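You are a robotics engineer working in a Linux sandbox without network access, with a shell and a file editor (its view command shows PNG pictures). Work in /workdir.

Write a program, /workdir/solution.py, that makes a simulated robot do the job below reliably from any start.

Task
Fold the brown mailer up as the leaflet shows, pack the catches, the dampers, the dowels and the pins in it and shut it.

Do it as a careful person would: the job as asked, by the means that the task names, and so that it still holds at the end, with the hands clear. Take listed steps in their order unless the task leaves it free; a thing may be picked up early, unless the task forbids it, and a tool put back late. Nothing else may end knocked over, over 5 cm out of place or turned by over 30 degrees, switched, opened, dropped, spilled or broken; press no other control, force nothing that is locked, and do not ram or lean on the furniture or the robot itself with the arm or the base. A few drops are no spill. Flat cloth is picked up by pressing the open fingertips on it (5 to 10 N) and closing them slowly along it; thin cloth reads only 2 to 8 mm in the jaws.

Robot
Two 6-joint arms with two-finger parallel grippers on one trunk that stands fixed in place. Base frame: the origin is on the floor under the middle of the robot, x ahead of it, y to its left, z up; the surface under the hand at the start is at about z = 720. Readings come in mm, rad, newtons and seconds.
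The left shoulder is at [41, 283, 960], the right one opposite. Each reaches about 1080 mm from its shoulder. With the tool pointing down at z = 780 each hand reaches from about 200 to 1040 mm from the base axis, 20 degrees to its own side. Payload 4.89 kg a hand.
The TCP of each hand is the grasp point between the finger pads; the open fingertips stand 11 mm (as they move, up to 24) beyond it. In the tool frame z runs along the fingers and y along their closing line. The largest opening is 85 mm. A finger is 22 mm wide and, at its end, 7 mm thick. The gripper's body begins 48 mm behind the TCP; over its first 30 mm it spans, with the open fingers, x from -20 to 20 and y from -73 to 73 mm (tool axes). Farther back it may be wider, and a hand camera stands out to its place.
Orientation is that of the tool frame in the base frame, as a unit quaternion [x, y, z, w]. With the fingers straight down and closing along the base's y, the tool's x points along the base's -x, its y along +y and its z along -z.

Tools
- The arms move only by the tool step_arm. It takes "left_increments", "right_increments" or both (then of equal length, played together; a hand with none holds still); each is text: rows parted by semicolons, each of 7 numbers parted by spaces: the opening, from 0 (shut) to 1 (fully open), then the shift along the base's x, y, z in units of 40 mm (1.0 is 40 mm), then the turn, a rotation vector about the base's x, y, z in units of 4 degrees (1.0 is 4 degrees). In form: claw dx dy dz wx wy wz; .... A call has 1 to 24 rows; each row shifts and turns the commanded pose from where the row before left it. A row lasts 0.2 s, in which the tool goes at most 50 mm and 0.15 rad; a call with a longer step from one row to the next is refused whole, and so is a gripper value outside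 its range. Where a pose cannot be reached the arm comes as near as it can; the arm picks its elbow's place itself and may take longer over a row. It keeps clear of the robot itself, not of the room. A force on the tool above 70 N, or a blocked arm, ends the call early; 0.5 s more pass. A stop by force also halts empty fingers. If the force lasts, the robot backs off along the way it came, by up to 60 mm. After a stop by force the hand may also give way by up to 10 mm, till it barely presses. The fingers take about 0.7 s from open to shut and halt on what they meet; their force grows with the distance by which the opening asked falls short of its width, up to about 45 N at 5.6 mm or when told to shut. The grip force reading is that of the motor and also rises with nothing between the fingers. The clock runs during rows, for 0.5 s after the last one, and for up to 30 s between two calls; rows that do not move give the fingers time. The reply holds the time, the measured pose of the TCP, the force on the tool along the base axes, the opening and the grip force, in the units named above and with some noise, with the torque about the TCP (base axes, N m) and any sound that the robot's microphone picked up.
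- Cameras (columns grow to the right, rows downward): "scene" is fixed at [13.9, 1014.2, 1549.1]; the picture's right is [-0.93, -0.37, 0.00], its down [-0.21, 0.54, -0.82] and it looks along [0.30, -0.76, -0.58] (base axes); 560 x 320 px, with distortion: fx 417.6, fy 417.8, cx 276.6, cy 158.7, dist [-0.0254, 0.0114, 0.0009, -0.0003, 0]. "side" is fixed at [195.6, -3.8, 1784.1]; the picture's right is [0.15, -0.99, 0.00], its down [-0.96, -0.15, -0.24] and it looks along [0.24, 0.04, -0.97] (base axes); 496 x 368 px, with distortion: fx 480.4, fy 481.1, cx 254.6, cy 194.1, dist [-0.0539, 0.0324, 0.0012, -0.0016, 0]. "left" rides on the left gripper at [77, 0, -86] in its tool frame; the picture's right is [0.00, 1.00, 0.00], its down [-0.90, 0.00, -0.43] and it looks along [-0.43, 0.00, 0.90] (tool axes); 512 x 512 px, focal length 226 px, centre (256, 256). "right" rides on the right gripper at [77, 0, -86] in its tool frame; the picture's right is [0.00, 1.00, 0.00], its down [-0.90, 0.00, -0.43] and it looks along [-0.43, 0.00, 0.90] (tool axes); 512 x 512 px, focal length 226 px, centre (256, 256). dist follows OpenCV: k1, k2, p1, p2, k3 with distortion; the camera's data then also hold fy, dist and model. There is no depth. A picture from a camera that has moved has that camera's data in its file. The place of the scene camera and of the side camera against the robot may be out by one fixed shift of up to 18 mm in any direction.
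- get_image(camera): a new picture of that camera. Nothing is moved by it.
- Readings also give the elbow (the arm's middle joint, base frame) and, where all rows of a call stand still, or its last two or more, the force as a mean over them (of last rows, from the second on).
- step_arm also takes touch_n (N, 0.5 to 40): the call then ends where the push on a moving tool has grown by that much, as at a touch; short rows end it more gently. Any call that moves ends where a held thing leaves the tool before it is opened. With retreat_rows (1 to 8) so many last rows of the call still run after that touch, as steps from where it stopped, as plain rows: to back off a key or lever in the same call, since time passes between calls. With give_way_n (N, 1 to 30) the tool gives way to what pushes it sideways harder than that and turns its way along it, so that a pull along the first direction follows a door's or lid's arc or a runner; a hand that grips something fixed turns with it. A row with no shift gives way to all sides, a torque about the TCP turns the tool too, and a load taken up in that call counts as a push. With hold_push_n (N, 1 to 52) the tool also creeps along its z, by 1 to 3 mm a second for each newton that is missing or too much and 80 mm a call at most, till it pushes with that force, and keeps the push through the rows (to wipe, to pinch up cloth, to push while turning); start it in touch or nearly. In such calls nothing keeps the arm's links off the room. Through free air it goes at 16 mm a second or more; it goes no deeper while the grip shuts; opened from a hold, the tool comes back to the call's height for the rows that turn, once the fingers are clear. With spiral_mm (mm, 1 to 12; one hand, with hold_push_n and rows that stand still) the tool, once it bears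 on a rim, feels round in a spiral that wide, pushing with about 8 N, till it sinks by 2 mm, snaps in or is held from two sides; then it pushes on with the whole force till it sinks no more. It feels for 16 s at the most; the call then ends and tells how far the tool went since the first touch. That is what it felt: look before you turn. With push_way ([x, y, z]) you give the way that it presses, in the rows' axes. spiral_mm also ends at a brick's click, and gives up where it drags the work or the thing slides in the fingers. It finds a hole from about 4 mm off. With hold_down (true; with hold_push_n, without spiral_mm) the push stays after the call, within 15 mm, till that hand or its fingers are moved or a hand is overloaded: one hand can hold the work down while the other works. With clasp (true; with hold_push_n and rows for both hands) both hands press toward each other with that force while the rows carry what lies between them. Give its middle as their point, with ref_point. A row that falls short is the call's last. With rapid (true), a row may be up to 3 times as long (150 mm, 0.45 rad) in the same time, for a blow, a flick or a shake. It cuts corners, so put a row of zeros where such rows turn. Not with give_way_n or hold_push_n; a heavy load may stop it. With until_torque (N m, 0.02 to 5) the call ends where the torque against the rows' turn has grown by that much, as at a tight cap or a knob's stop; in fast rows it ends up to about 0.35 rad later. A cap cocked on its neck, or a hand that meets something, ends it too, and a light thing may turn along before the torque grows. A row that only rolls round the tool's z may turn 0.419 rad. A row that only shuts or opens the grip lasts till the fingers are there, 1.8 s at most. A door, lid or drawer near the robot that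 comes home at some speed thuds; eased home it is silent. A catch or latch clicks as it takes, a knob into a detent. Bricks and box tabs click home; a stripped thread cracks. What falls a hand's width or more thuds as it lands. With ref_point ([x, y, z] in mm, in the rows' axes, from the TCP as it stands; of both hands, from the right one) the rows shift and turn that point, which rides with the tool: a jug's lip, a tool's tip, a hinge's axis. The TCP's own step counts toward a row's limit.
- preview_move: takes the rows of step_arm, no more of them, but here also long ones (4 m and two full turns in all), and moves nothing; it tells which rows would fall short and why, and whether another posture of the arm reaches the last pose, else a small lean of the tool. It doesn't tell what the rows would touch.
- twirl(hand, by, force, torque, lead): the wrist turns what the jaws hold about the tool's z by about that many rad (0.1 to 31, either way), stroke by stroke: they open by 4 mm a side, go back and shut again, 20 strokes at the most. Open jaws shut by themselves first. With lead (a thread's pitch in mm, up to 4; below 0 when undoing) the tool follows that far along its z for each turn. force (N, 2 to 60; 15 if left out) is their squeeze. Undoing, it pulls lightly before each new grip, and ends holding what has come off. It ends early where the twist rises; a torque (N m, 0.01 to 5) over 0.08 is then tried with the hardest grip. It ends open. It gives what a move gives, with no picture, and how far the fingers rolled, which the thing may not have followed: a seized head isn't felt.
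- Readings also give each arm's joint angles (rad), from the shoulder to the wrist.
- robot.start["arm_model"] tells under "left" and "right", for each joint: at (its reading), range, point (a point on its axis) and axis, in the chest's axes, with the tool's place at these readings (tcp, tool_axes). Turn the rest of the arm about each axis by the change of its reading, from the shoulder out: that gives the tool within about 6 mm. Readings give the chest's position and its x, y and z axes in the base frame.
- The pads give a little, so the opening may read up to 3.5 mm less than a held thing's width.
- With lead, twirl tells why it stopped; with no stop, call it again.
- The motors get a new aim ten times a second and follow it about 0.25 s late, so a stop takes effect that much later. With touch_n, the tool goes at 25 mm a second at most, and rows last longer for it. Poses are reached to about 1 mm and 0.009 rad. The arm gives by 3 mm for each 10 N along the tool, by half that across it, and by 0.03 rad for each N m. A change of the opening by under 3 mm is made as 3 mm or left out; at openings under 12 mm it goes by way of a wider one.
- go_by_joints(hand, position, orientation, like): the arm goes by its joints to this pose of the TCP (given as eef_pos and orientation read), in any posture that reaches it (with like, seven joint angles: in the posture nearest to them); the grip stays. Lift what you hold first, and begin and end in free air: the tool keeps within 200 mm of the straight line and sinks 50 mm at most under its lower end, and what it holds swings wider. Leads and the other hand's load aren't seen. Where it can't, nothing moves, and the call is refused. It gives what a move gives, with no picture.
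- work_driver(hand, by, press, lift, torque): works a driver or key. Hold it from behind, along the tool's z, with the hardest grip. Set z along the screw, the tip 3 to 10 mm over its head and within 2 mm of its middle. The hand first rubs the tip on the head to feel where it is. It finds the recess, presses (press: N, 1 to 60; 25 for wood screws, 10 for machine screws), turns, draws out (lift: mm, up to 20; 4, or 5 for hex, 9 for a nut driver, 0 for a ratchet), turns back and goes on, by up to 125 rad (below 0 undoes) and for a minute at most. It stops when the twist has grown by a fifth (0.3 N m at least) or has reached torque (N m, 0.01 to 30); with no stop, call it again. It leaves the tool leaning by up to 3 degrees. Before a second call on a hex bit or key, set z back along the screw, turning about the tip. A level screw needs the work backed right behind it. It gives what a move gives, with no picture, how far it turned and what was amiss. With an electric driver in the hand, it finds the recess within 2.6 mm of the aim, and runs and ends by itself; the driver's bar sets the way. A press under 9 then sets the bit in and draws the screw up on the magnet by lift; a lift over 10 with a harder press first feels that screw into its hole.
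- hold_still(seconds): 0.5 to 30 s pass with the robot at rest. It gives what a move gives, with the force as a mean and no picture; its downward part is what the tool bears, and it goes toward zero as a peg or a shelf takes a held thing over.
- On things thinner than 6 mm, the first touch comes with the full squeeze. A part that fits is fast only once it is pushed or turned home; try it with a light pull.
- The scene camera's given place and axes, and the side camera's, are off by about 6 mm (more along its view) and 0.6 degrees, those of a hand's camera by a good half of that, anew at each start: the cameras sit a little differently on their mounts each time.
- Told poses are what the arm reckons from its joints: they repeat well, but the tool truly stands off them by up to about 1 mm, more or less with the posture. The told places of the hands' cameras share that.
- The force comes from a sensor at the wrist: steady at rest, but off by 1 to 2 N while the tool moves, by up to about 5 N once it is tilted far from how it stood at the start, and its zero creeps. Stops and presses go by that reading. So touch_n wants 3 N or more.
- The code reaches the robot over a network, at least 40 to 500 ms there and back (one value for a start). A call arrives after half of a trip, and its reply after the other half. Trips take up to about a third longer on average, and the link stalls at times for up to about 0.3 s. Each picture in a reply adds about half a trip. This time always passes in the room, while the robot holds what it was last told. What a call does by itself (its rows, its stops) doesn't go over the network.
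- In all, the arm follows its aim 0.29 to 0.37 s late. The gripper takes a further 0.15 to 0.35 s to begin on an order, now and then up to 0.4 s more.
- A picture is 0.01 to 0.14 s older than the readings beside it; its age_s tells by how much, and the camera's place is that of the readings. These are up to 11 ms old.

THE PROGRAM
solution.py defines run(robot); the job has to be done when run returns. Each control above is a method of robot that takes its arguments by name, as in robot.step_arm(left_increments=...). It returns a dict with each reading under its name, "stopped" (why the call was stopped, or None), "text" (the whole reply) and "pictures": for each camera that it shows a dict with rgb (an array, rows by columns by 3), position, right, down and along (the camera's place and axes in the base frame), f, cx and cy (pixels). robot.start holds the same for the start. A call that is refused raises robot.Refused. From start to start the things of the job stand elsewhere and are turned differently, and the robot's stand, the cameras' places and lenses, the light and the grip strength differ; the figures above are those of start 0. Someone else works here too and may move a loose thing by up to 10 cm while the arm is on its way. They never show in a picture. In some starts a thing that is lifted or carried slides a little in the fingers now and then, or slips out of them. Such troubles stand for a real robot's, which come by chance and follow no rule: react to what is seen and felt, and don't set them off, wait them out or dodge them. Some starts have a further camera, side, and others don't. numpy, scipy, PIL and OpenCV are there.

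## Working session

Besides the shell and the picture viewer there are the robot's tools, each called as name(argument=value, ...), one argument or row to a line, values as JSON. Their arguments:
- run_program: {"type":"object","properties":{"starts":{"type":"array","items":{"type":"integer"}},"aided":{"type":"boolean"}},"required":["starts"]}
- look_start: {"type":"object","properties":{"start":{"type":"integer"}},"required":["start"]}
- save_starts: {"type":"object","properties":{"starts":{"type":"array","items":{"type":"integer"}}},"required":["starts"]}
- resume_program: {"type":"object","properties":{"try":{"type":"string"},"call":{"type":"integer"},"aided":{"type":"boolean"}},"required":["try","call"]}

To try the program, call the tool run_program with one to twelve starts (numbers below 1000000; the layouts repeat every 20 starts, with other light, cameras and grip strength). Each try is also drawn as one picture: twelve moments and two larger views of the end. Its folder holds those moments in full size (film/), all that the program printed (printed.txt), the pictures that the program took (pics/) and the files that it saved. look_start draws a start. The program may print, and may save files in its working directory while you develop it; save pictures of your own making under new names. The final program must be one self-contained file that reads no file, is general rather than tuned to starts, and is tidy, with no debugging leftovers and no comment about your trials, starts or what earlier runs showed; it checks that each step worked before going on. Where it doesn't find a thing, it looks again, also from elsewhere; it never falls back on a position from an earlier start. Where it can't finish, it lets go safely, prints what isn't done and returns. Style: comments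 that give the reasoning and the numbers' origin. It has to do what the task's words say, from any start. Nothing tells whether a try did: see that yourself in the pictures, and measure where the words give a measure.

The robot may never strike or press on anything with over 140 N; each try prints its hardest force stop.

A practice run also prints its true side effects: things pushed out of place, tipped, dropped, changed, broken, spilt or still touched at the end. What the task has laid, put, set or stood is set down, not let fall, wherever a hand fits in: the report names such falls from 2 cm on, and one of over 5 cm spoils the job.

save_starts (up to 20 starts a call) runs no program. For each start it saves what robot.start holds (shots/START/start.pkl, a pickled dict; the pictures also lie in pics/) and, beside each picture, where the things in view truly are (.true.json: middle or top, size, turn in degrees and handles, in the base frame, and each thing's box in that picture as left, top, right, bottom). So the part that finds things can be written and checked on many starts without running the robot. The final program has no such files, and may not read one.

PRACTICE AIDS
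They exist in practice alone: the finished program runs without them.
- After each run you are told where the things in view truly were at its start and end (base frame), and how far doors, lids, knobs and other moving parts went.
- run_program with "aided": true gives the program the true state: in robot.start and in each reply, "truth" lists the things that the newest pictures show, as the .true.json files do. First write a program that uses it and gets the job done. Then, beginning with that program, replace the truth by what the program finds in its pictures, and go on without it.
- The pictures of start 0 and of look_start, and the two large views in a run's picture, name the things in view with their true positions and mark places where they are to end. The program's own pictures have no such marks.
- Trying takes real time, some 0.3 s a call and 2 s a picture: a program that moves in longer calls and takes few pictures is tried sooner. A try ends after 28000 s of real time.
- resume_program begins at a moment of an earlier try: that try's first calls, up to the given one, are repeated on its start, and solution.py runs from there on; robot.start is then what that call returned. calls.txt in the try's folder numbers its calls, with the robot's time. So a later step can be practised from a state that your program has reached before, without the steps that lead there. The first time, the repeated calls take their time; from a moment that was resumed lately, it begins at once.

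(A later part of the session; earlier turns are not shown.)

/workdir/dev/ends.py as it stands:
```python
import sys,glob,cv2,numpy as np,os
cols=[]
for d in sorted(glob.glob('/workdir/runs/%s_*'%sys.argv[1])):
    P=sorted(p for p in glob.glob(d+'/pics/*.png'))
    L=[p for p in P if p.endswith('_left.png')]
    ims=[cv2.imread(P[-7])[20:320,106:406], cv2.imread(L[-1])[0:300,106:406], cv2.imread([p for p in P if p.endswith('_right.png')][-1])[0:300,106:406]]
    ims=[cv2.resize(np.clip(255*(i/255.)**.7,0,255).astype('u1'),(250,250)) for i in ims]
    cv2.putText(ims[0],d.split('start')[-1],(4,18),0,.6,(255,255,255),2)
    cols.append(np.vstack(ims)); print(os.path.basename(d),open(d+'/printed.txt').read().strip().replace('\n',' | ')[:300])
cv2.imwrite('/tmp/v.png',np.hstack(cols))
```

View /tmp/v.png

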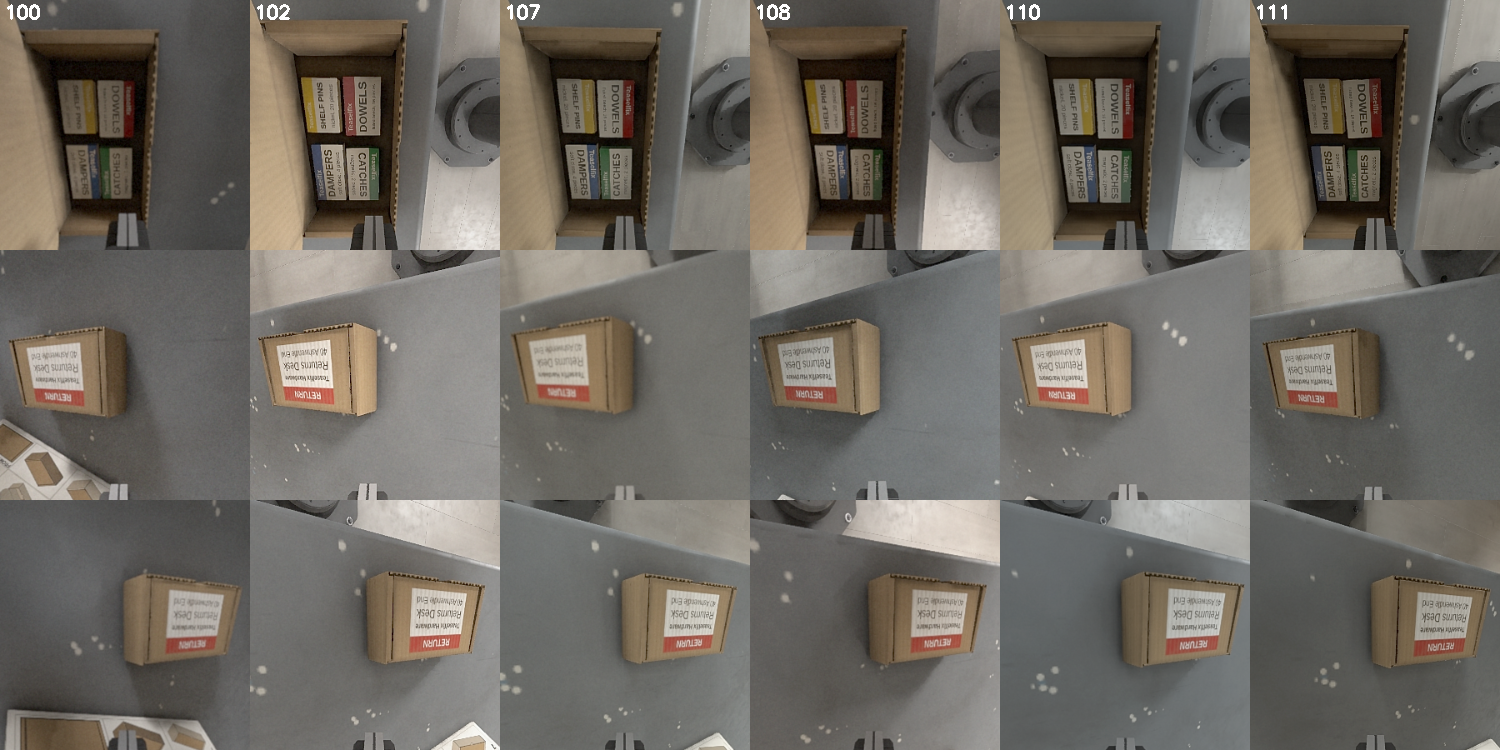

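run_program(
  starts=[112,113,114,115,116,117,118,119],
)

```text
start 112: the program ran to its end; ended at 860 s after 280 calls; force stops 0; side effects: none; picture: runs/076_start112/film.png
truly, at the start (base frame, mm): brown mailer middle [611.0, -15.0, 721.0], turned -150.0 degrees; catches middle [594.0, 239.0, 729.0], turned -106.0 degrees; brown mailer inside top [613.0, -19.0, 723.0], turned -150.0 degrees; dampers middle [602.0, 359.0, 729.0], turned 73.0 degrees; dowels middle [710.0, -419.0, 729.0], turned -111.0 degrees; pins middle [501.0, -247.0, 729.0], turned 111.0 degrees; brown mailer right lid wing middle [599.0, -209.0, 721.0], turned to 0.0 degrees (shut 90.0, open 0.0); brown mailer right back ear middle [548.0, -143.0, 721.0], turned to 0.0 degrees (shut 90.0, open 0.0); brown mailer right inner wall middle [449.0, -108.0, 721.0], turned to 0.0 degrees (shut 90.0, open 0.0); brown mailer lid middle [691.0, -155.0, 721.0], turned to -0.0 degrees (shut 90.0, open 0.0); brown mailer right wall top middle [475.0, -93.0, 721.0], turned to 0.0 degrees (shut 90.0, open 0.0); brown mailer tuck flap middle [729.0, -222.0, 721.0], turned to -0.0 degrees (shut 90.0, open 0.0); brown mailer right outer wall middle [502.0, -78.0, 721.0], turned to -0.0 degrees (shut 90.0, open 0.0); brown mailer back wall middle [652.0, -86.0, 721.0], turned to -0.0 degrees (shut 90.0, open 0.0); brown mailer left front ear middle [675.0, 113.0, 721.0], turned to -0.0 degrees (shut 90.0, open 0.0); brown mailer right front ear middle [469.0, -4.0, 721.0], turned to -0.0 degrees (shut 90.0, open 0.0)
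truly, at the end (base frame, mm): brown mailer middle [555.0, -1.0, 721.0], turned -89.0 degrees; catches middle [536.0, 32.0, 732.0], turned -90.0 degrees; brown mailer inside top [559.0, -1.0, 723.0], turned -89.0 degrees; dampers middle [578.0, 32.0, 732.0], turned 91.0 degrees; dowels middle [538.0, -41.0, 732.0], turned -89.0 degrees; pins middle [579.0, -42.0, 732.0], turned 91.0 degrees; brown mailer left wall top middle [554.0, 95.0, 776.0], turned to 93.1 degrees (shut 90.0, open 0.0); brown mailer right wall top middle [556.0, -96.0, 777.0], turned to 85.8 degrees (shut 90.0, open 0.0); brown mailer left back ear middle [584.0, 95.0, 747.0], turned to 89.5 degrees (shut 90.0, open 0.0); brown mailer right back ear middle [586.0, -95.0, 747.0], turned to 89.5 degrees (shut 90.0, open 0.0); brown mailer left outer wall middle [554.0, 98.0, 749.0], turned to 89.5 degrees (shut 90.0, open 0.0); brown mailer left lid wing middle [555.0, 85.0, 754.0], turned to 93.7 degrees (shut 90.0, open 0.0); brown mailer right outer wall middle [556.0, -99.0, 749.0], turned to 89.5 degrees (shut 90.0, open 0.0); brown mailer left inner wall middle [554.0, 91.0, 749.0], turned to 86.2 degrees (shut 90.0, open 0.0); brown mailer right lid wing middle [556.0, -88.0, 754.0], turned to 89.6 degrees (shut 90.0, open 0.0); brown mailer right inner wall middle [556.0, -92.0, 750.0], turned to 93.4 degrees (shut 90.0, open 0.0)
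truly, parts that move: brown mailer right lid wing turns from 90 (shut) to 0 (open) degrees: 0 at the start, 0 to 172 on the way, 89.6 at the end; brown mailer right back ear turns from 90 (shut) to 0 (open) degrees: 0 at the start, -0.2 to 165.2 on the way, 89.5 at the end; brown mailer right inner wall turns from 90 (shut) to 0 (open) degrees: 0 at the start, 0 to 109.6 on the way, 93.4 at the end; brown mailer lid turns from 90 (shut) to 0 (open) degrees: -0 at the start, -1.6 to 91.1 on the way, 91.1 at the end; brown mailer right wall top turns from 90 (shut) to 0 (open) degrees: 0 at the start, 0 to 99.4 on the way, 85.8 at the end; brown mailer tuck flap turns from 90 (shut) to 0 (open) degrees: -0 at the start, -0.6 to 110.8 on the way, 88.5 at the end; brown mailer right outer wall turns from 90 (shut) to 0 (open) degrees: -0 at the start, -0.3 to 90.5 on the way, 89.5 at the end; brown mailer back wall turns from 90 (shut) to 0 (open) degrees: -0 at the start, -0 to 135 on the way, 91.3 at the end
The mailer is folded, packed and shut.

start 113: the program ran to its end; ended at 715 s after 267 calls; force stops 0; side effects: none; picture: runs/076_start113/film.png
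truly, at the start (base frame, mm): brown mailer middle [580.0, 91.0, 721.0], turned -87.0 degrees; catches middle [541.0, 448.0, 729.0], turned 121.0 degrees; brown mailer inside top [584.0, 91.0, 723.0], turned -87.0 degrees; dampers middle [685.0, 297.0, 729.0], turned 63.0 degrees; dowels middle [486.0, -141.0, 729.0], turned 131.0 degrees; pins middle [677.0, -207.0, 729.0], turned 136.0 degrees; brown mailer left inner wall middle [571.0, 278.0, 721.0], turned to 0.0 degrees (shut 90.0, open 0.0); brown mailer left wall top middle [573.0, 248.0, 721.0], turned to 0.0 degrees (shut 90.0, open 0.0); brown mailer left outer wall middle [574.0, 217.0, 721.0], turned to -0.0 degrees (shut 90.0, open 0.0); brown mailer left front ear middle [495.0, 206.0, 721.0], turned to -0.0 degrees (shut 90.0, open 0.0); brown mailer left back ear middle [655.0, 213.0, 721.0], turned to 0.0 degrees (shut 90.0, open 0.0); brown mailer front wall middle [499.0, 87.0, 721.0], turned to 0.0 degrees (shut 90.0, open 0.0); brown mailer left lid wing middle [737.0, 206.0, 721.0], turned to 0.0 degrees (shut 90.0, open 0.0); brown mailer right inner wall middle [589.0, -96.0, 721.0], turned to 0.0 degrees (shut 90.0, open 0.0); brown mailer right wall top middle [588.0, -66.0, 721.0], turned to 0.0 degrees (shut 90.0, open 0.0); brown mailer back wall middle [662.0, 95.0, 721.0], turned to -0.0 degrees (shut 90.0, open 0.0)
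truly, at the end (base frame, mm): brown mailer middle [505.0, -1.0, 721.0], turned -90.0 degrees; catches middle [484.0, 34.0, 732.0], turned 90.0 degrees; brown mailer inside top [509.0, 0.0, 723.0], turned -90.0 degrees; dampers middle [526.0, 33.0, 732.0], turned 91.0 degrees; dowels middle [485.0, -41.0, 732.0], turned 91.0 degrees; pins middle [528.0, -43.0, 732.0], turned 90.0 degrees; brown mailer left wall top middle [505.0, 95.0, 777.0], turned to 90.5 degrees (shut 90.0, open 0.0); brown mailer right wall top middle [505.0, -96.0, 777.0], turned to 86.3 degrees (shut 90.0, open 0.0); brown mailer left back ear middle [534.0, 95.0, 747.0], turned to 89.5 degrees (shut 90.0, open 0.0); brown mailer right back ear middle [535.0, -96.0, 747.0], turned to 89.5 degrees (shut 90.0, open 0.0); brown mailer left outer wall middle [505.0, 98.0, 749.0], turned to 89.5 degrees (shut 90.0, open 0.0); brown mailer right outer wall middle [505.0, -99.0, 749.0], turned to 89.5 degrees (shut 90.0, open 0.0); brown mailer right lid wing middle [505.0, -87.0, 755.0], turned to 90.4 degrees (shut 90.0, open 0.0); brown mailer left lid wing middle [505.0, 86.0, 755.0], turned to 92.5 degrees (shut 90.0, open 0.0); brown mailer right inner wall middle [505.0, -92.0, 750.0], turned to 93.0 degrees (shut 90.0, open 0.0); brown mailer left inner wall middle [505.0, 91.0, 749.0], turned to 88.8 degrees (shut 90.0, open 0.0)
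truly, parts that move: brown mailer left inner wall turns from 90 (shut) to 0 (open) degrees: 0 at the start, 0 to 108.9 on the way, 88.8 at the end; brown mailer left wall top turns from 90 (shut) to 0 (open) degrees: 0 at the start, 0 to 99.4 on the way, 90.5 at the end; brown mailer left outer wall turns from 90 (shut) to 0 (open) degrees: -0 at the start, -0.4 to 90.5 on the way, 89.5 at the end; brown mailer left front ear turns from 90 (shut) to 0 (open) degrees: -0 at the start, -0.4 to 165.3 on the way, 89.5 at the end; brown mailer left back ear turns from 90 (shut) to 0 (open) degrees: 0 at the start, 0 to 164.7 on the way, 89.5 at the end; brown mailer front wall turns from 90 (shut) to 0 (open) degrees: 0 at the start, -0.4 to 94 on the way, 89 at the end; brown mailer left lid wing turns from 90 (shut) to 0 (open) degrees: 0 at the start, 0 to 168.1 on the way, 92.5 at the end; brown mailer right inner wall turns from 90 (shut) to 0 (open) degrees: 0 at the start, 0 to 109.8 on the way, 93 at the end
The mailer is folded, packed and shut.

start 114: the program ran to its end; ended at 800 s after 291 calls; force stops 0; side effects: none; picture: runs/076_start114/film.png
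truly, at the start (base frame, mm): brown mailer middle [490.0, 51.0, 721.0], turned 32.0 degrees; catches middle [653.0, 255.0, 729.0], turned -97.0 degrees; brown mailer inside top [488.0, 55.0, 723.0], turned 32.0 degrees; dampers middle [553.0, 400.0, 729.0], turned 102.0 degrees; dowels middle [391.0, -332.0, 729.0], turned -75.0 degrees; pins middle [543.0, -248.0, 729.0], turned -6.0 degrees; brown mailer right lid wing middle [496.0, 245.0, 721.0], turned to 0.0 degrees (shut 90.0, open 0.0); brown mailer front wall middle [533.0, -18.0, 721.0], turned to 0.0 degrees (shut 90.0, open 0.0); brown mailer right back ear middle [549.0, 182.0, 721.0], turned to 0.0 degrees (shut 90.0, open 0.0); mailer leaflet middle [844.0, -23.0, 853.0], turned -90.0 degrees; brown mailer left front ear middle [432.0, -79.0, 721.0], turned to -0.0 degrees (shut 90.0, open 0.0); brown mailer tuck flap middle [365.0, 253.0, 721.0], turned to -0.0 degrees (shut 90.0, open 0.0); brown mailer lid middle [405.0, 188.0, 721.0], turned to -0.0 degrees (shut 90.0, open 0.0); brown mailer right front ear middle [633.0, 45.0, 721.0], turned to -0.0 degrees (shut 90.0, open 0.0); brown mailer right inner wall middle [649.0, 150.0, 721.0], turned to 0.0 degrees (shut 90.0, open 0.0); brown mailer right wall top middle [624.0, 134.0, 721.0], turned to 0.0 degrees (shut 90.0, open 0.0)
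truly, at the end (base frame, mm): brown mailer middle [484.0, 3.0, 721.0], turned -88.0 degrees; catches middle [463.0, 38.0, 732.0], turned -89.0 degrees; brown mailer inside top [488.0, 3.0, 723.0], turned -88.0 degrees; dampers middle [507.0, 36.0, 732.0], turned 92.0 degrees; dowels middle [464.0, -39.0, 732.0], turned -88.0 degrees; pins middle [508.0, -39.0, 732.0], turned -86.0 degrees; brown mailer left wall top middle [480.0, 98.0, 777.0], turned to 90.5 degrees (shut 90.0, open 0.0); brown mailer right wall top middle [488.0, -93.0, 777.0], turned to 88.7 degrees (shut 90.0, open 0.0); brown mailer left back ear middle [510.0, 99.0, 747.0], turned to 89.5 degrees (shut 90.0, open 0.0); brown mailer left outer wall middle [480.0, 101.0, 749.0], turned to 89.5 degrees (shut 90.0, open 0.0); brown mailer right back ear middle [518.0, -91.0, 747.0], turned to 89.5 degrees (shut 90.0, open 0.0); brown mailer left lid wing middle [480.0, 89.0, 755.0], turned to 91.5 degrees (shut 90.0, open 0.0); brown mailer left inner wall middle [480.0, 94.0, 749.0], turned to 88.8 degrees (shut 90.0, open 0.0); brown mailer right outer wall middle [488.0, -96.0, 749.0], turned to 89.5 degrees (shut 90.0, open 0.0); brown mailer right lid wing middle [487.0, -84.0, 755.0], turned to 89.8 degrees (shut 90.0, open 0.0); brown mailer right inner wall middle [488.0, -89.0, 750.0], turned to 90.6 degrees (shut 90.0, open 0.0)
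truly, parts that move: brown mailer right lid wing turns from 90 (shut) to 0 (open) degrees: 0 at the start, 0 to 172 on the way, 89.8 at the end; brown mailer front wall turns from 90 (shut) to 0 (open) degrees: 0 at the start, -0.5 to 109.6 on the way, 89.1 at the end; brown mailer right back ear turns from 90 (shut) to 0 (open) degrees: 0 at the start, -0.2 to 163.1 on the way, 89.5 at the end; brown mailer left front ear turns from 90 (shut) to 0 (open) degrees: -0 at the start, -0.3 to 165.7 on the way, 89.5 at the end; brown mailer tuck flap turns from 90 (shut) to 0 (open) degrees: -0 at the start, -0.8 to 113.9 on the way, 89.2 at the end; brown mailer lid turns from 90 (shut) to 0 (open) degrees: -0 at the start, -1.3 to 90.3 on the way, 90.3 at the end; brown mailer right front ear turns from 90 (shut) to 0 (open) degrees: -0 at the start, -0.4 to 162.6 on the way, 89.5 at the end; brown mailer right inner wall turns from 90 (shut) to 0 (open) degrees: 0 at the start, 0 to 109.4 on the way, 90.6 at the end
The mailer is folded, packed and shut.

start 115: the program ran to its end; ended at 789 s after 277 calls; force stops 0; side effects: none; picture: runs/076_start115/film.png
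truly, at the start (base frame, mm): brown mailer middle [435.0, 15.0, 721.0], turned -97.0 degrees; catches middle [493.0, 334.0, 729.0], turned -6.0 degrees; brown mailer inside top [439.0, 14.0, 723.0], turned -97.0 degrees; dampers middle [599.0, 290.0, 729.0], turned 107.0 degrees; dowels middle [502.0, -266.0, 729.0], turned 2.0 degrees; pins middle [390.0, -317.0, 729.0], turned -91.0 degrees; brown mailer left lid wing middle [609.0, 101.0, 721.0], turned to 0.0 degrees (shut 90.0, open 0.0); brown mailer left back ear middle [529.0, 123.0, 721.0], turned to 0.0 degrees (shut 90.0, open 0.0); brown mailer left inner wall middle [457.0, 201.0, 721.0], turned to 0.0 degrees (shut 90.0, open 0.0); brown mailer right lid wing middle [583.0, -111.0, 721.0], turned to 0.0 degrees (shut 90.0, open 0.0); brown mailer left wall top middle [454.0, 170.0, 721.0], turned to 0.0 degrees (shut 90.0, open 0.0); mailer leaflet middle [822.0, 33.0, 853.0], turned -80.0 degrees; brown mailer left outer wall middle [450.0, 140.0, 721.0], turned to -0.0 degrees (shut 90.0, open 0.0); brown mailer right back ear middle [500.0, -113.0, 721.0], turned to 0.0 degrees (shut 90.0, open 0.0); brown mailer tuck flap middle [671.0, -14.0, 721.0], turned to -0.0 degrees (shut 90.0, open 0.0); brown mailer lid middle [595.0, -5.0, 721.0], turned to -0.0 degrees (shut 90.0, open 0.0)
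truly, at the end (base frame, mm): brown mailer middle [480.0, 0.0, 721.0], turned -90.0 degrees; catches middle [461.0, 35.0, 732.0], turned -91.0 degrees; brown mailer inside top [484.0, 0.0, 723.0], turned -90.0 degrees; dampers middle [503.0, 33.0, 732.0], turned 90.0 degrees; dowels middle [459.0, -39.0, 732.0], turned 89.0 degrees; pins middle [505.0, -42.0, 732.0], turned -90.0 degrees; brown mailer right wall top middle [481.0, -95.0, 777.0], turned to 87.2 degrees (shut 90.0, open 0.0); brown mailer left wall top middle [480.0, 95.0, 776.0], turned to 91.1 degrees (shut 90.0, open 0.0); brown mailer left back ear middle [510.0, 95.0, 747.0], turned to 89.5 degrees (shut 90.0, open 0.0); brown mailer right back ear middle [511.0, -95.0, 747.0], turned to 89.5 degrees (shut 90.0, open 0.0); brown mailer right outer wall middle [481.0, -99.0, 749.0], turned to 89.5 degrees (shut 90.0, open 0.0); brown mailer left outer wall middle [480.0, 98.0, 749.0], turned to 89.5 degrees (shut 90.0, open 0.0); brown mailer right lid wing middle [481.0, -87.0, 755.0], turned to 89.4 degrees (shut 90.0, open 0.0); brown mailer left lid wing middle [480.0, 86.0, 755.0], turned to 93.0 degrees (shut 90.0, open 0.0); brown mailer right inner wall middle [481.0, -92.0, 750.0], turned to 92.0 degrees (shut 90.0, open 0.0); brown mailer left inner wall middle [480.0, 91.0, 749.0], turned to 88.1 degrees (shut 90.0, open 0.0)
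truly, parts that move: brown mailer left lid wing turns from 90 (shut) to 0 (open) degrees: 0 at the start, 0 to 168.2 on the way, 93 at the end; brown mailer left back ear turns from 90 (shut) to 0 (open) degrees: 0 at the start, 0 to 162.4 on the way, 89.5 at the end; brown mailer left inner wall turns from 90 (shut) to 0 (open) degrees: 0 at the start, 0 to 107.6 on the way, 88.1 at the end; brown mailer right lid wing turns from 90 (shut) to 0 (open) degrees: 0 at the start, 0 to 172 on the way, 89.4 at the end; brown mailer left wall top turns from 90 (shut) to 0 (open) degrees: 0 at the start, 0 to 99.1 on the way, 91.1 at the end; brown mailer left outer wall turns from 90 (shut) to 0 (open) degrees: -0 at the start, -0.3 to 90.5 on the way, 89.5 at the end; brown mailer right back ear turns from 90 (shut) to 0 (open) degrees: 0 at the start, -0.2 to 165.9 on the way, 89.5 at the end; brown mailer tuck flap turns from 90 (shut) to 0 (open) degrees: -0 at the start, -2.3 to 111.8 on the way, 89.2 at the end
The mailer is folded, packed and shut.

start 116: the program ran to its end; ended at 752 s after 273 calls; force stops 0; side effects: none; picture: runs/076_start116/film.png
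truly, at the start (base frame, mm): brown mailer middle [559.0, 11.0, 721.0], turned -37.0 degrees; catches middle [546.0, 341.0, 729.0], turned -102.0 degrees; brown mailer inside top [561.0, 14.0, 723.0], turned -37.0 degrees; dampers middle [450.0, 293.0, 729.0], turned 59.0 degrees; dowels middle [597.0, -386.0, 729.0], turned 50.0 degrees; pins middle [458.0, -285.0, 729.0], turned 98.0 degrees; brown mailer left lid wing middle [571.0, 205.0, 721.0], turned to 0.0 degrees (shut 90.0, open 0.0); brown mailer lid middle [656.0, 140.0, 721.0], turned to -0.0 degrees (shut 90.0, open 0.0); brown mailer left back ear middle [512.0, 146.0, 721.0], turned to 0.0 degrees (shut 90.0, open 0.0); brown mailer tuck flap middle [701.0, 201.0, 721.0], turned to -0.0 degrees (shut 90.0, open 0.0); brown mailer back wall middle [608.0, 76.0, 721.0], turned to -0.0 degrees (shut 90.0, open 0.0); brown mailer left outer wall middle [458.0, 86.0, 721.0], turned to -0.0 degrees (shut 90.0, open 0.0); brown mailer left wall top middle [433.0, 105.0, 721.0], turned to 0.0 degrees (shut 90.0, open 0.0); brown mailer right lid wing middle [742.0, 76.0, 721.0], turned to 0.0 degrees (shut 90.0, open 0.0); brown mailer left inner wall middle [409.0, 123.0, 721.0], turned to 0.0 degrees (shut 90.0, open 0.0); brown mailer right inner wall middle [708.0, -102.0, 721.0], turned to 0.0 degrees (shut 90.0, open 0.0)
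truly, at the end (base frame, mm): brown mailer middle [503.0, 1.0, 721.0], turned -87.0 degrees; catches middle [484.0, 33.0, 732.0], turned -87.0 degrees; brown mailer inside top [507.0, 1.0, 723.0], turned -87.0 degrees; dampers middle [527.0, 34.0, 732.0], turned 93.0 degrees; dowels middle [487.0, -42.0, 732.0], turned 92.0 degrees; pins middle [529.0, -40.0, 732.0], turned 94.0 degrees; brown mailer right wall top middle [508.0, -95.0, 777.0], turned to 88.9 degrees (shut 90.0, open 0.0); brown mailer left wall top middle [499.0, 96.0, 776.0], turned to 92.8 degrees (shut 90.0, open 0.0); brown mailer right back ear middle [538.0, -93.0, 747.0], turned to 89.5 degrees (shut 90.0, open 0.0); brown mailer left back ear middle [529.0, 97.0, 747.0], turned to 89.5 degrees (shut 90.0, open 0.0); brown mailer right outer wall middle [508.0, -98.0, 749.0], turned to 89.5 degrees (shut 90.0, open 0.0); brown mailer left outer wall middle [499.0, 99.0, 749.0], turned to 89.5 degrees (shut 90.0, open 0.0); brown mailer right lid wing middle [508.0, -87.0, 755.0], turned to 89.2 degrees (shut 90.0, open 0.0); brown mailer left lid wing middle [499.0, 87.0, 755.0], turned to 92.1 degrees (shut 90.0, open 0.0); brown mailer right inner wall middle [508.0, -91.0, 750.0], turned to 90.4 degrees (shut 90.0, open 0.0); brown mailer left inner wall middle [499.0, 92.0, 749.0], turned to 86.4 degrees (shut 90.0, open 0.0)
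truly, parts that move: brown mailer left lid wing turns from 90 (shut) to 0 (open) degrees: 0 at the start, 0 to 168.9 on the way, 92.1 at the end; brown mailer lid turns from 90 (shut) to 0 (open) degrees: -0 at the start, -1.5 to 90.3 on the way, 90.3 at the end; brown mailer left back ear turns from 90 (shut) to 0 (open) degrees: 0 at the start, 0 to 167 on the way, 89.5 at the end; brown mailer tuck flap turns from 90 (shut) to 0 (open) degrees: -0 at the start, -1.2 to 113.1 on the way, 89.3 at the end; brown mailer back wall turns from 90 (shut) to 0 (open) degrees: -0 at the start, -0 to 135 on the way, 91.3 at the end; brown mailer left outer wall turns from 90 (shut) to 0 (open) degrees: -0 at the start, -0.2 to 90.5 on the way, 89.5 at the end; brown mailer left wall top turns from 90 (shut) to 0 (open) degrees: 0 at the start, 0 to 99.1 on the way, 92.8 at the end; brown mailer right lid wing turns from 90 (shut) to 0 (open) degrees: 0 at the start, 0 to 172 on the way, 89.2 at the end
The mailer is folded, packed and shut.

start 117: the program ran to its end; ended at 793 s after 275 calls; force stops 0; side effects: none; picture: runs/076_start117/film.png
truly, at the start (base frame, mm): brown mailer middle [491.0, -11.0, 721.0], turned -71.0 degrees; catches middle [522.0, 333.0, 729.0], turned -180.0 degrees; brown mailer inside top [495.0, -10.0, 723.0], turned -71.0 degrees; dampers middle [439.0, 423.0, 729.0], turned -17.0 degrees; dowels middle [385.0, -286.0, 729.0], turned 106.0 degrees; pins middle [616.0, -252.0, 729.0], turned 153.0 degrees; brown mailer left lid wing middle [609.0, 144.0, 721.0], turned to 0.0 degrees (shut 90.0, open 0.0); brown mailer right inner wall middle [553.0, -188.0, 721.0], turned to 0.0 degrees (shut 90.0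, open 0.0); brown mailer left back ear middle [528.0, 127.0, 721.0], turned to 0.0 degrees (shut 90.0, open 0.0); brown mailer right back ear middle [606.0, -96.0, 721.0], turned to 0.0 degrees (shut 90.0, open 0.0); brown mailer right wall top middle [543.0, -159.0, 721.0], turned to 0.0 degrees (shut 90.0, open 0.0); brown mailer tuck flap middle [716.0, 68.0, 721.0], turned to -0.0 degrees (shut 90.0, open 0.0); brown mailer right lid wing middle [680.0, -58.0, 721.0], turned to 0.0 degrees (shut 90.0, open 0.0); brown mailer right outer wall middle [533.0, -130.0, 721.0], turned to -0.0 degrees (shut 90.0, open 0.0); brown mailer lid middle [644.0, 42.0, 721.0], turned to -0.0 degrees (shut 90.0, open 0.0); mailer leaflet middle [862.0, 30.0, 853.0], turned -90.0 degrees
truly, at the end (base frame, mm): brown mailer middle [488.0, 3.0, 721.0], turned -87.0 degrees; catches middle [469.0, 35.0, 732.0], turned -86.0 degrees; brown mailer inside top [492.0, 3.0, 723.0], turned -87.0 degrees; dampers middle [511.0, 36.0, 732.0], turned -86.0 degrees; dowels middle [471.0, -40.0, 732.0], turned 94.0 degrees; pins middle [513.0, -39.0, 732.0], turned 93.0 degrees; brown mailer left wall top middle [483.0, 98.0, 776.0], turned to 92.6 degrees (shut 90.0, open 0.0); brown mailer right wall top middle [493.0, -92.0, 777.0], turned to 88.4 degrees (shut 90.0, open 0.0); brown mailer left back ear middle [513.0, 100.0, 747.0], turned to 89.5 degrees (shut 90.0, open 0.0); brown mailer right back ear middle [523.0, -90.0, 747.0], turned to 89.5 degrees (shut 90.0, open 0.0); brown mailer left outer wall middle [483.0, 101.0, 749.0], turned to 89.5 degrees (shut 90.0, open 0.0); brown mailer left lid wing middle [484.0, 88.0, 755.0], turned to 94.4 degrees (shut 90.0, open 0.0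); brown mailer left inner wall middle [484.0, 94.0, 749.0], turned to 86.6 degrees (shut 90.0, open 0.0); brown mailer right outer wall middle [493.0, -95.0, 749.0], turned to 89.5 degrees (shut 90.0, open 0.0); brown mailer right lid wing middle [493.0, -84.0, 755.0], turned to 89.0 degrees (shut 90.0, open 0.0); brown mailer right inner wall middle [493.0, -88.0, 750.0], turned to 90.8 degrees (shut 90.0, open 0.0)
truly, parts that move: brown mailer left lid wing turns from 90 (shut) to 0 (open) degrees: 0 at the start, 0 to 172 on the way, 94.4 at the end; brown mailer right inner wall turns from 90 (shut) to 0 (open) degrees: 0 at the start, 0 to 108.8 on the way, 90.8 at the end; brown mailer left back ear turns from 90 (shut) to 0 (open) degrees: 0 at the start, 0 to 166.4 on the way, 89.5 at the end; brown mailer right back ear turns from 90 (shut) to 0 (open) degrees: 0 at the start, -0.1 to 162.1 on the way, 89.5 at the end; brown mailer right wall top turns from 90 (shut) to 0 (open) degrees: 0 at the start, 0 to 98.9 on the way, 88.4 at the end; brown mailer tuck flap turns from 90 (shut) to 0 (open) degrees: -0 at the start, -0.4 to 115.8 on the way, 88.9 at the end; brown mailer right lid wing turns from 90 (shut) to 0 (open) degrees: 0 at the start, 0 to 172 on the way, 89 at the end; brown mailer right outer wall turns from 90 (shut) to 0 (open) degrees: -0 at the start, -0.3 to 90.5 on the way, 89.5 at the end
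The mailer is folded, packed and shut.

start 118: the program ran to its end; ended at 743 s after 262 calls; force stops 0; side effects: none; picture: runs/076_start118/film.png
truly, at the start (base frame, mm): brown mailer middle [569.0, -86.0, 721.0], turned -62.0 degrees; catches middle [635.0, 340.0, 729.0], turned -1.0 degrees; brown mailer inside top [573.0, -84.0, 723.0], turned -62.0 degrees; dampers middle [503.0, 265.0, 729.0], turned -18.0 degrees; dowels middle [680.0, -351.0, 729.0], turned -172.0 degrees; pins middle [519.0, -343.0, 729.0], turned 161.0 degrees; brown mailer left lid wing middle [664.0, 84.0, 721.0], turned to 0.0 degrees (shut 90.0, open 0.0); brown mailer right inner wall middle [656.0, -252.0, 721.0], turned to 0.0 degrees (shut 90.0, open 0.0); brown mailer right wall top middle [642.0, -225.0, 721.0], turned to 0.0 degrees (shut 90.0, open 0.0); brown mailer right front ear middle [553.0, -228.0, 721.0], turned to -0.0 degrees (shut 90.0, open 0.0); brown mailer left back ear middle [585.0, 56.0, 721.0], turned to 0.0 degrees (shut 90.0, open 0.0); brown mailer right outer wall middle [628.0, -198.0, 721.0], turned to -0.0 degrees (shut 90.0, open 0.0); brown mailer left inner wall middle [483.0, 80.0, 721.0], turned to 0.0 degrees (shut 90.0, open 0.0); brown mailer left wall top middle [497.0, 53.0, 721.0], turned to 0.0 degrees (shut 90.0, open 0.0); brown mailer right back ear middle [695.0, -154.0, 721.0], turned to 0.0 degrees (shut 90.0, open 0.0); brown mailer left outer wall middle [511.0, 25.0, 721.0], turned to -0.0 degrees (shut 90.0, open 0.0)
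truly, at the end (base frame, mm): brown mailer middle [553.0, -2.0, 721.0], turned -91.0 degrees; catches middle [537.0, 31.0, 732.0], turned -91.0 degrees; brown mailer inside top [557.0, -2.0, 723.0], turned -91.0 degrees; dampers middle [578.0, 29.0, 732.0], turned -90.0 degrees; dowels middle [535.0, -43.0, 732.0], turned -91.0 degrees; pins middle [578.0, -44.0, 732.0], turned 90.0 degrees; brown mailer left wall top middle [554.0, 93.0, 776.0], turned to 91.3 degrees (shut 90.0, open 0.0); brown mailer right wall top middle [552.0, -97.0, 777.0], turned to 85.9 degrees (shut 90.0, open 0.0); brown mailer left back ear middle [584.0, 93.0, 747.0], turned to 89.5 degrees (shut 90.0, open 0.0); brown mailer right back ear middle [582.0, -97.0, 747.0], turned to 89.5 degrees (shut 90.0, open 0.0); brown mailer left outer wall middle [554.0, 97.0, 749.0], turned to 89.5 degrees (shut 90.0, open 0.0); brown mailer left lid wing middle [554.0, 84.0, 755.0], turned to 92.9 degrees (shut 90.0, open 0.0); brown mailer right outer wall middle [552.0, -100.0, 749.0], turned to 89.5 degrees (shut 90.0, open 0.0); brown mailer left inner wall middle [554.0, 89.0, 749.0], turned to 88.0 degrees (shut 90.0, open 0.0); brown mailer right lid wing middle [552.0, -89.0, 755.0], turned to 89.0 degrees (shut 90.0, open 0.0); brown mailer right inner wall middle [552.0, -93.0, 750.0], turned to 93.4 degrees (shut 90.0, open 0.0)
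truly, parts that move: brown mailer left lid wing turns from 90 (shut) to 0 (open) degrees: 0 at the start, 0 to 168.3 on the way, 92.9 at the end; brown mailer right inner wall turns from 90 (shut) to 0 (open) degrees: 0 at the start, 0 to 109.2 on the way, 93.4 at the end; brown mailer right wall top turns from 90 (shut) to 0 (open) degrees: 0 at the start, 0 to 99.3 on the way, 85.9 at the end; brown mailer right front ear turns from 90 (shut) to 0 (open) degrees: -0 at the start, -0.4 to 164.2 on the way, 89.6 at the end; brown mailer left back ear turns from 90 (shut) to 0 (open) degrees: 0 at the start, 0 to 163.2 on the way, 89.5 at the end; brown mailer right outer wall turns from 90 (shut) to 0 (open) degrees: -0 at the start, -0.3 to 90.5 on the way, 89.5 at the end; brown mailer left inner wall turns from 90 (shut) to 0 (open) degrees: 0 at the start, 0 to 108.9 on the way, 88 at the end; brown mailer left wall top turns from 90 (shut) to 0 (open) degrees: 0 at the start, 0 to 99.5 on the way, 91.3 at the end
The mailer is folded, packed and shut.

start 119: the program ran to its end; ended at 847 s after 318 calls; force stops 0; side effects: none; picture: runs/076_start119/film.png
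truly, at the start (base frame, mm): brown mailer middle [472.0, -94.0, 721.0], turned 20.0 degrees; catches middle [391.0, 368.0, 729.0], turned -116.0 degrees; brown mailer inside top [471.0, -90.0, 723.0], turned 20.0 degrees; dampers middle [525.0, 344.0, 729.0], turned -27.0 degrees; dowels middle [534.0, -358.0, 729.0], turned 105.0 degrees; pins middle [357.0, -382.0, 729.0], turned 144.0 degrees; brown mailer right lid wing middle [517.0, 95.0, 721.0], turned to 0.0 degrees (shut 90.0, open 0.0); brown mailer tuck flap middle [390.0, 129.0, 721.0], turned to -0.0 degrees (shut 90.0, open 0.0); brown mailer right back ear middle [556.0, 22.0, 721.0], turned to 0.0 degrees (shut 90.0, open 0.0); brown mailer lid middle [417.0, 58.0, 721.0], turned to -0.0 degrees (shut 90.0, open 0.0); brown mailer back wall middle [444.0, -17.0, 721.0], turned to -0.0 degrees (shut 90.0, open 0.0); brown mailer right wall top middle [619.0, -40.0, 721.0], turned to 0.0 degrees (shut 90.0, open 0.0); brown mailer right outer wall middle [590.0, -51.0, 721.0], turned to -0.0 degrees (shut 90.0, open 0.0); brown mailer right inner wall middle [648.0, -30.0, 721.0], turned to 0.0 degrees (shut 90.0, open 0.0); mailer leaflet middle [799.0, 10.0, 853.0], turned -90.0 degrees; brown mailer left lid wing middle [316.0, 22.0, 721.0], turned to 0.0 degrees (shut 90.0, open 0.0)
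truly, at the end (base frame, mm): brown mailer middle [482.0, 8.0, 721.0], turned -89.0 degrees; catches middle [463.0, 43.0, 732.0], turned -88.0 degrees; brown mailer inside top [486.0, 8.0, 723.0], turned -89.0 degrees; dampers middle [505.0, 42.0, 732.0], turned -89.0 degrees; dowels middle [463.0, -31.0, 732.0], turned 92.0 degrees; pins middle [507.0, -33.0, 732.0], turned 91.0 degrees; brown mailer right wall top middle [484.0, -87.0, 776.0], turned to 92.0 degrees (shut 90.0, open 0.0); brown mailer left wall top middle [479.0, 103.0, 776.0], turned to 92.9 degrees (shut 90.0, open 0.0); brown mailer right back ear middle [514.0, -86.0, 747.0], turned to 89.5 degrees (shut 90.0, open 0.0); brown mailer left back ear middle [509.0, 104.0, 747.0], turned to 89.5 degrees (shut 90.0, open 0.0); brown mailer right outer wall middle [484.0, -90.0, 749.0], turned to 89.5 degrees (shut 90.0, open 0.0); brown mailer left outer wall middle [479.0, 107.0, 749.0], turned to 89.5 degrees (shut 90.0, open 0.0); brown mailer left lid wing middle [480.0, 94.0, 755.0], turned to 92.8 degrees (shut 90.0, open 0.0); brown mailer right lid wing middle [484.0, -74.0, 756.0], turned to 103.3 degrees (shut 90.0, open 0.0); brown mailer right inner wall middle [484.0, -83.0, 749.0], turned to 87.3 degrees (shut 90.0, open 0.0); brown mailer left inner wall middle [480.0, 100.0, 749.0], turned to 86.3 degrees (shut 90.0, open 0.0)
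truly, parts that move: brown mailer right lid wing turns from 90 (shut) to 0 (open) degrees: 0 at the start, 0 to 172 on the way, 103.3 at the end; brown mailer tuck flap turns from 90 (shut) to 0 (open) degrees: -0 at the start, -2.5 to 111.2 on the way, 89.2 at the end; brown mailer right back ear turns from 90 (shut) to 0 (open) degrees: 0 at the start, -0.3 to 163.8 on the way, 89.5 at the end; brown mailer lid turns from 90 (shut) to 0 (open) degrees: -0 at the start, -1.5 to 90.3 on the way, 90.3 at the end; brown mailer back wall turns from 90 (shut) to 0 (open) degrees: -0 at the start, -0 to 135.2 on the way, 91 at the end; brown mailer right wall top turns from 90 (shut) to 0 (open) degrees: 0 at the start, 0 to 98.1 on the way, 92 at the end; brown mailer right outer wall turns from 90 (shut) to 0 (open) degrees: -0 at the start, -0.6 to 90.5 on the way, 89.5 at the end; brown mailer right inner wall turns from 90 (shut) to 0 (open) degrees: 0 at the start, 0 to 110 on the way, 87.3 at the end
shutting the lid: the lid does not stay shut
The mailer is folded, packed and shut.
```

```bash
cd /workdir; rm -f /tmp/v.png; python3 dev/ends.py 076
```

```text
076_start112 The mailer is folded, packed and shut.
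076_start113 The mailer is folded, packed and shut.
076_start114 The mailer is folded, packed and shut.
076_start115 The mailer is folded, packed and shut.
076_start116 The mailer is folded, packed and shut.
076_start117 The mailer is folded, packed and shut.
076_start118 The mailer is folded, packed and shut.
076_start119 shutting the lid: the lid does not stay shut | The mailer is folded, packed and shut.
```

View /tmp/v.png

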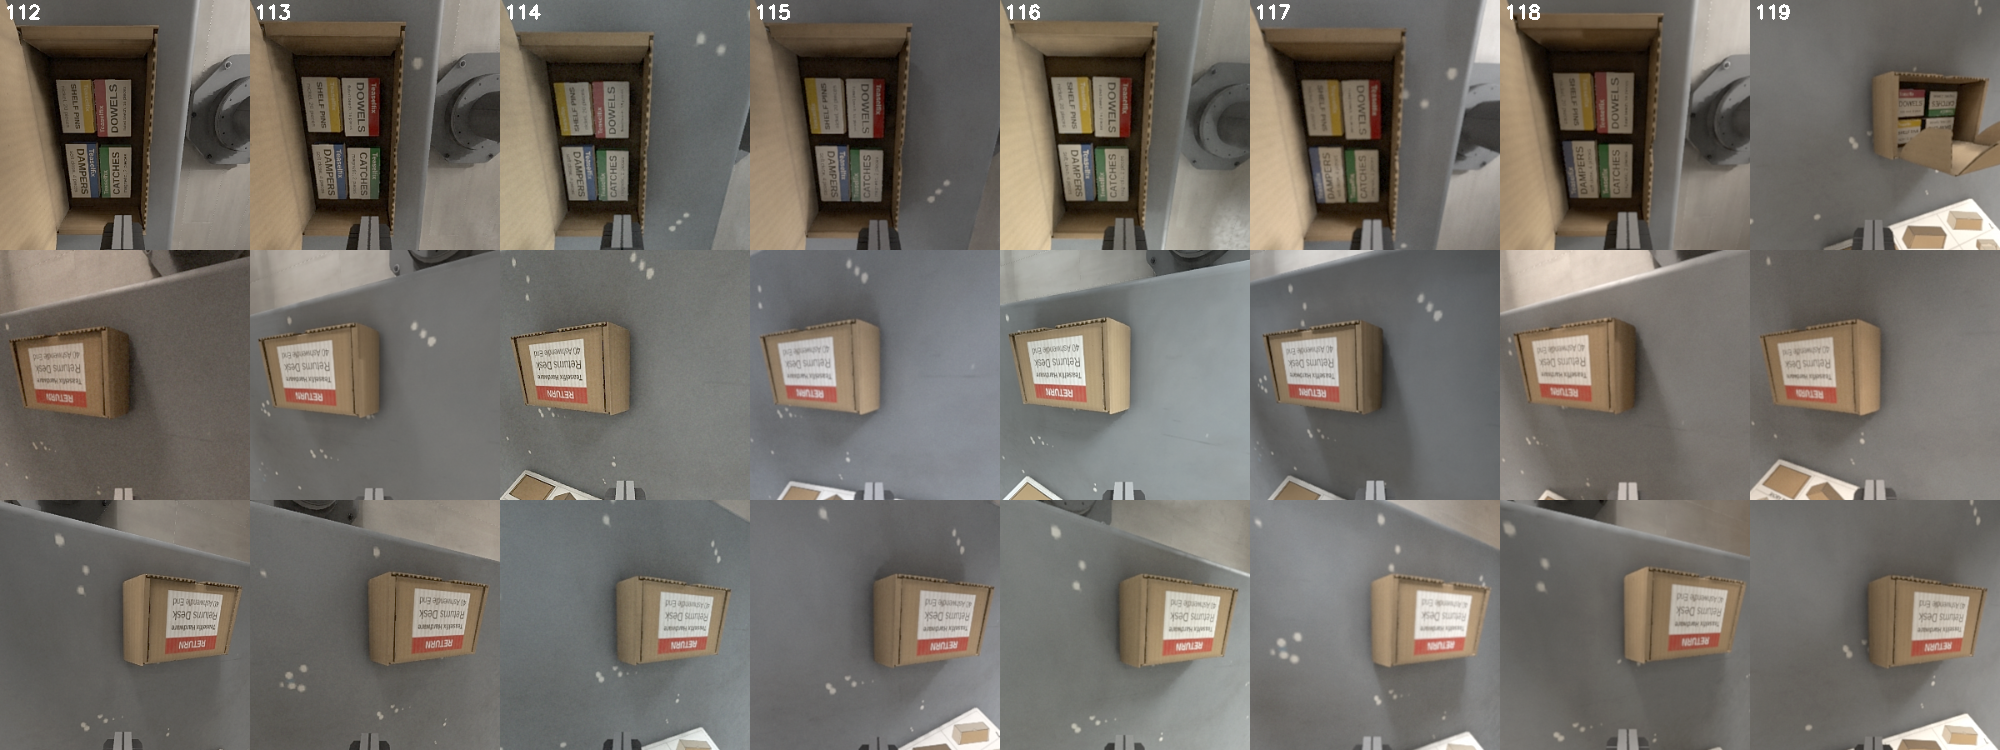

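```bash
cd /workdir; ls runs/076_start119/pics/*.png | tail -14 | xargs -n1 basename | tr '\n' ' '; tail -42 runs/076_start119/calls.txt | cut -c1-150
python3 - <<'EOF'
import glob,cv2,numpy as np
P=sorted(glob.glob('/workdir/runs/076_start119/pics/*.png'))[-8:]
ims=[cv2.imread(p)[0:330,60:452] for p in P]
for i,p in zip(ims,P): cv2.putText(i,p.split('/')[-1],(4,18),0,.6,(255,255,255),2)
cv2.imwrite('/tmp/v.png',np.vstack([np.hstack(ims[0::2]),np.hstack(ims[1::2])]))
EOF
```

```text
297_right.png 300_right.png 302_left.png 311_right.png 313_left.png 314_right.png 332_left.png 333_right.png 347_left.png 348_right.png 354_left.png 355_right.png 367_left.png 368_right.png 277 736.5 s step_arm
278 742.0 s step_arm
279 745.7 s step_arm
280 748.1 s step_arm
281 749.2 s step_arm
282 754.7 s step_arm
283 755.8 s step_arm
284 755.9 s get_image
285 756.0 s get_image
286 759.6 s step_arm
287 762.5 s step_arm
288 764.2 s step_arm
289 769.7 s step_arm
290 775.2 s step_arm
291 777.5 s step_arm
292 783.0 s step_arm
293 788.3 s step_arm
294 792.6 s step_arm
295 797.5 s step_arm
296 799.9 s step_arm
297 804.6 s step_arm
298 804.6 s get_image
299 804.7 s get_image
300 807.3 s step_arm
301 809.4 s step_arm
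302 811.5 s step_arm
303 813.6 s step_arm
304 815.5 s step_arm
305 815.6 s get_image
306 815.7 s get_image
307 819.5 s step_arm
308 822.4 s step_arm
309 824.3 s step_arm
310 825.6 s step_arm
311 831.2 s step_arm
312 832.1 s step_arm
313 837.6 s step_arm
314 839.7 s step_arm
315 842.0 s step_arm
316 846.7 s step_arm
317 846.8 s get_image
318 846.9 s get_image
```

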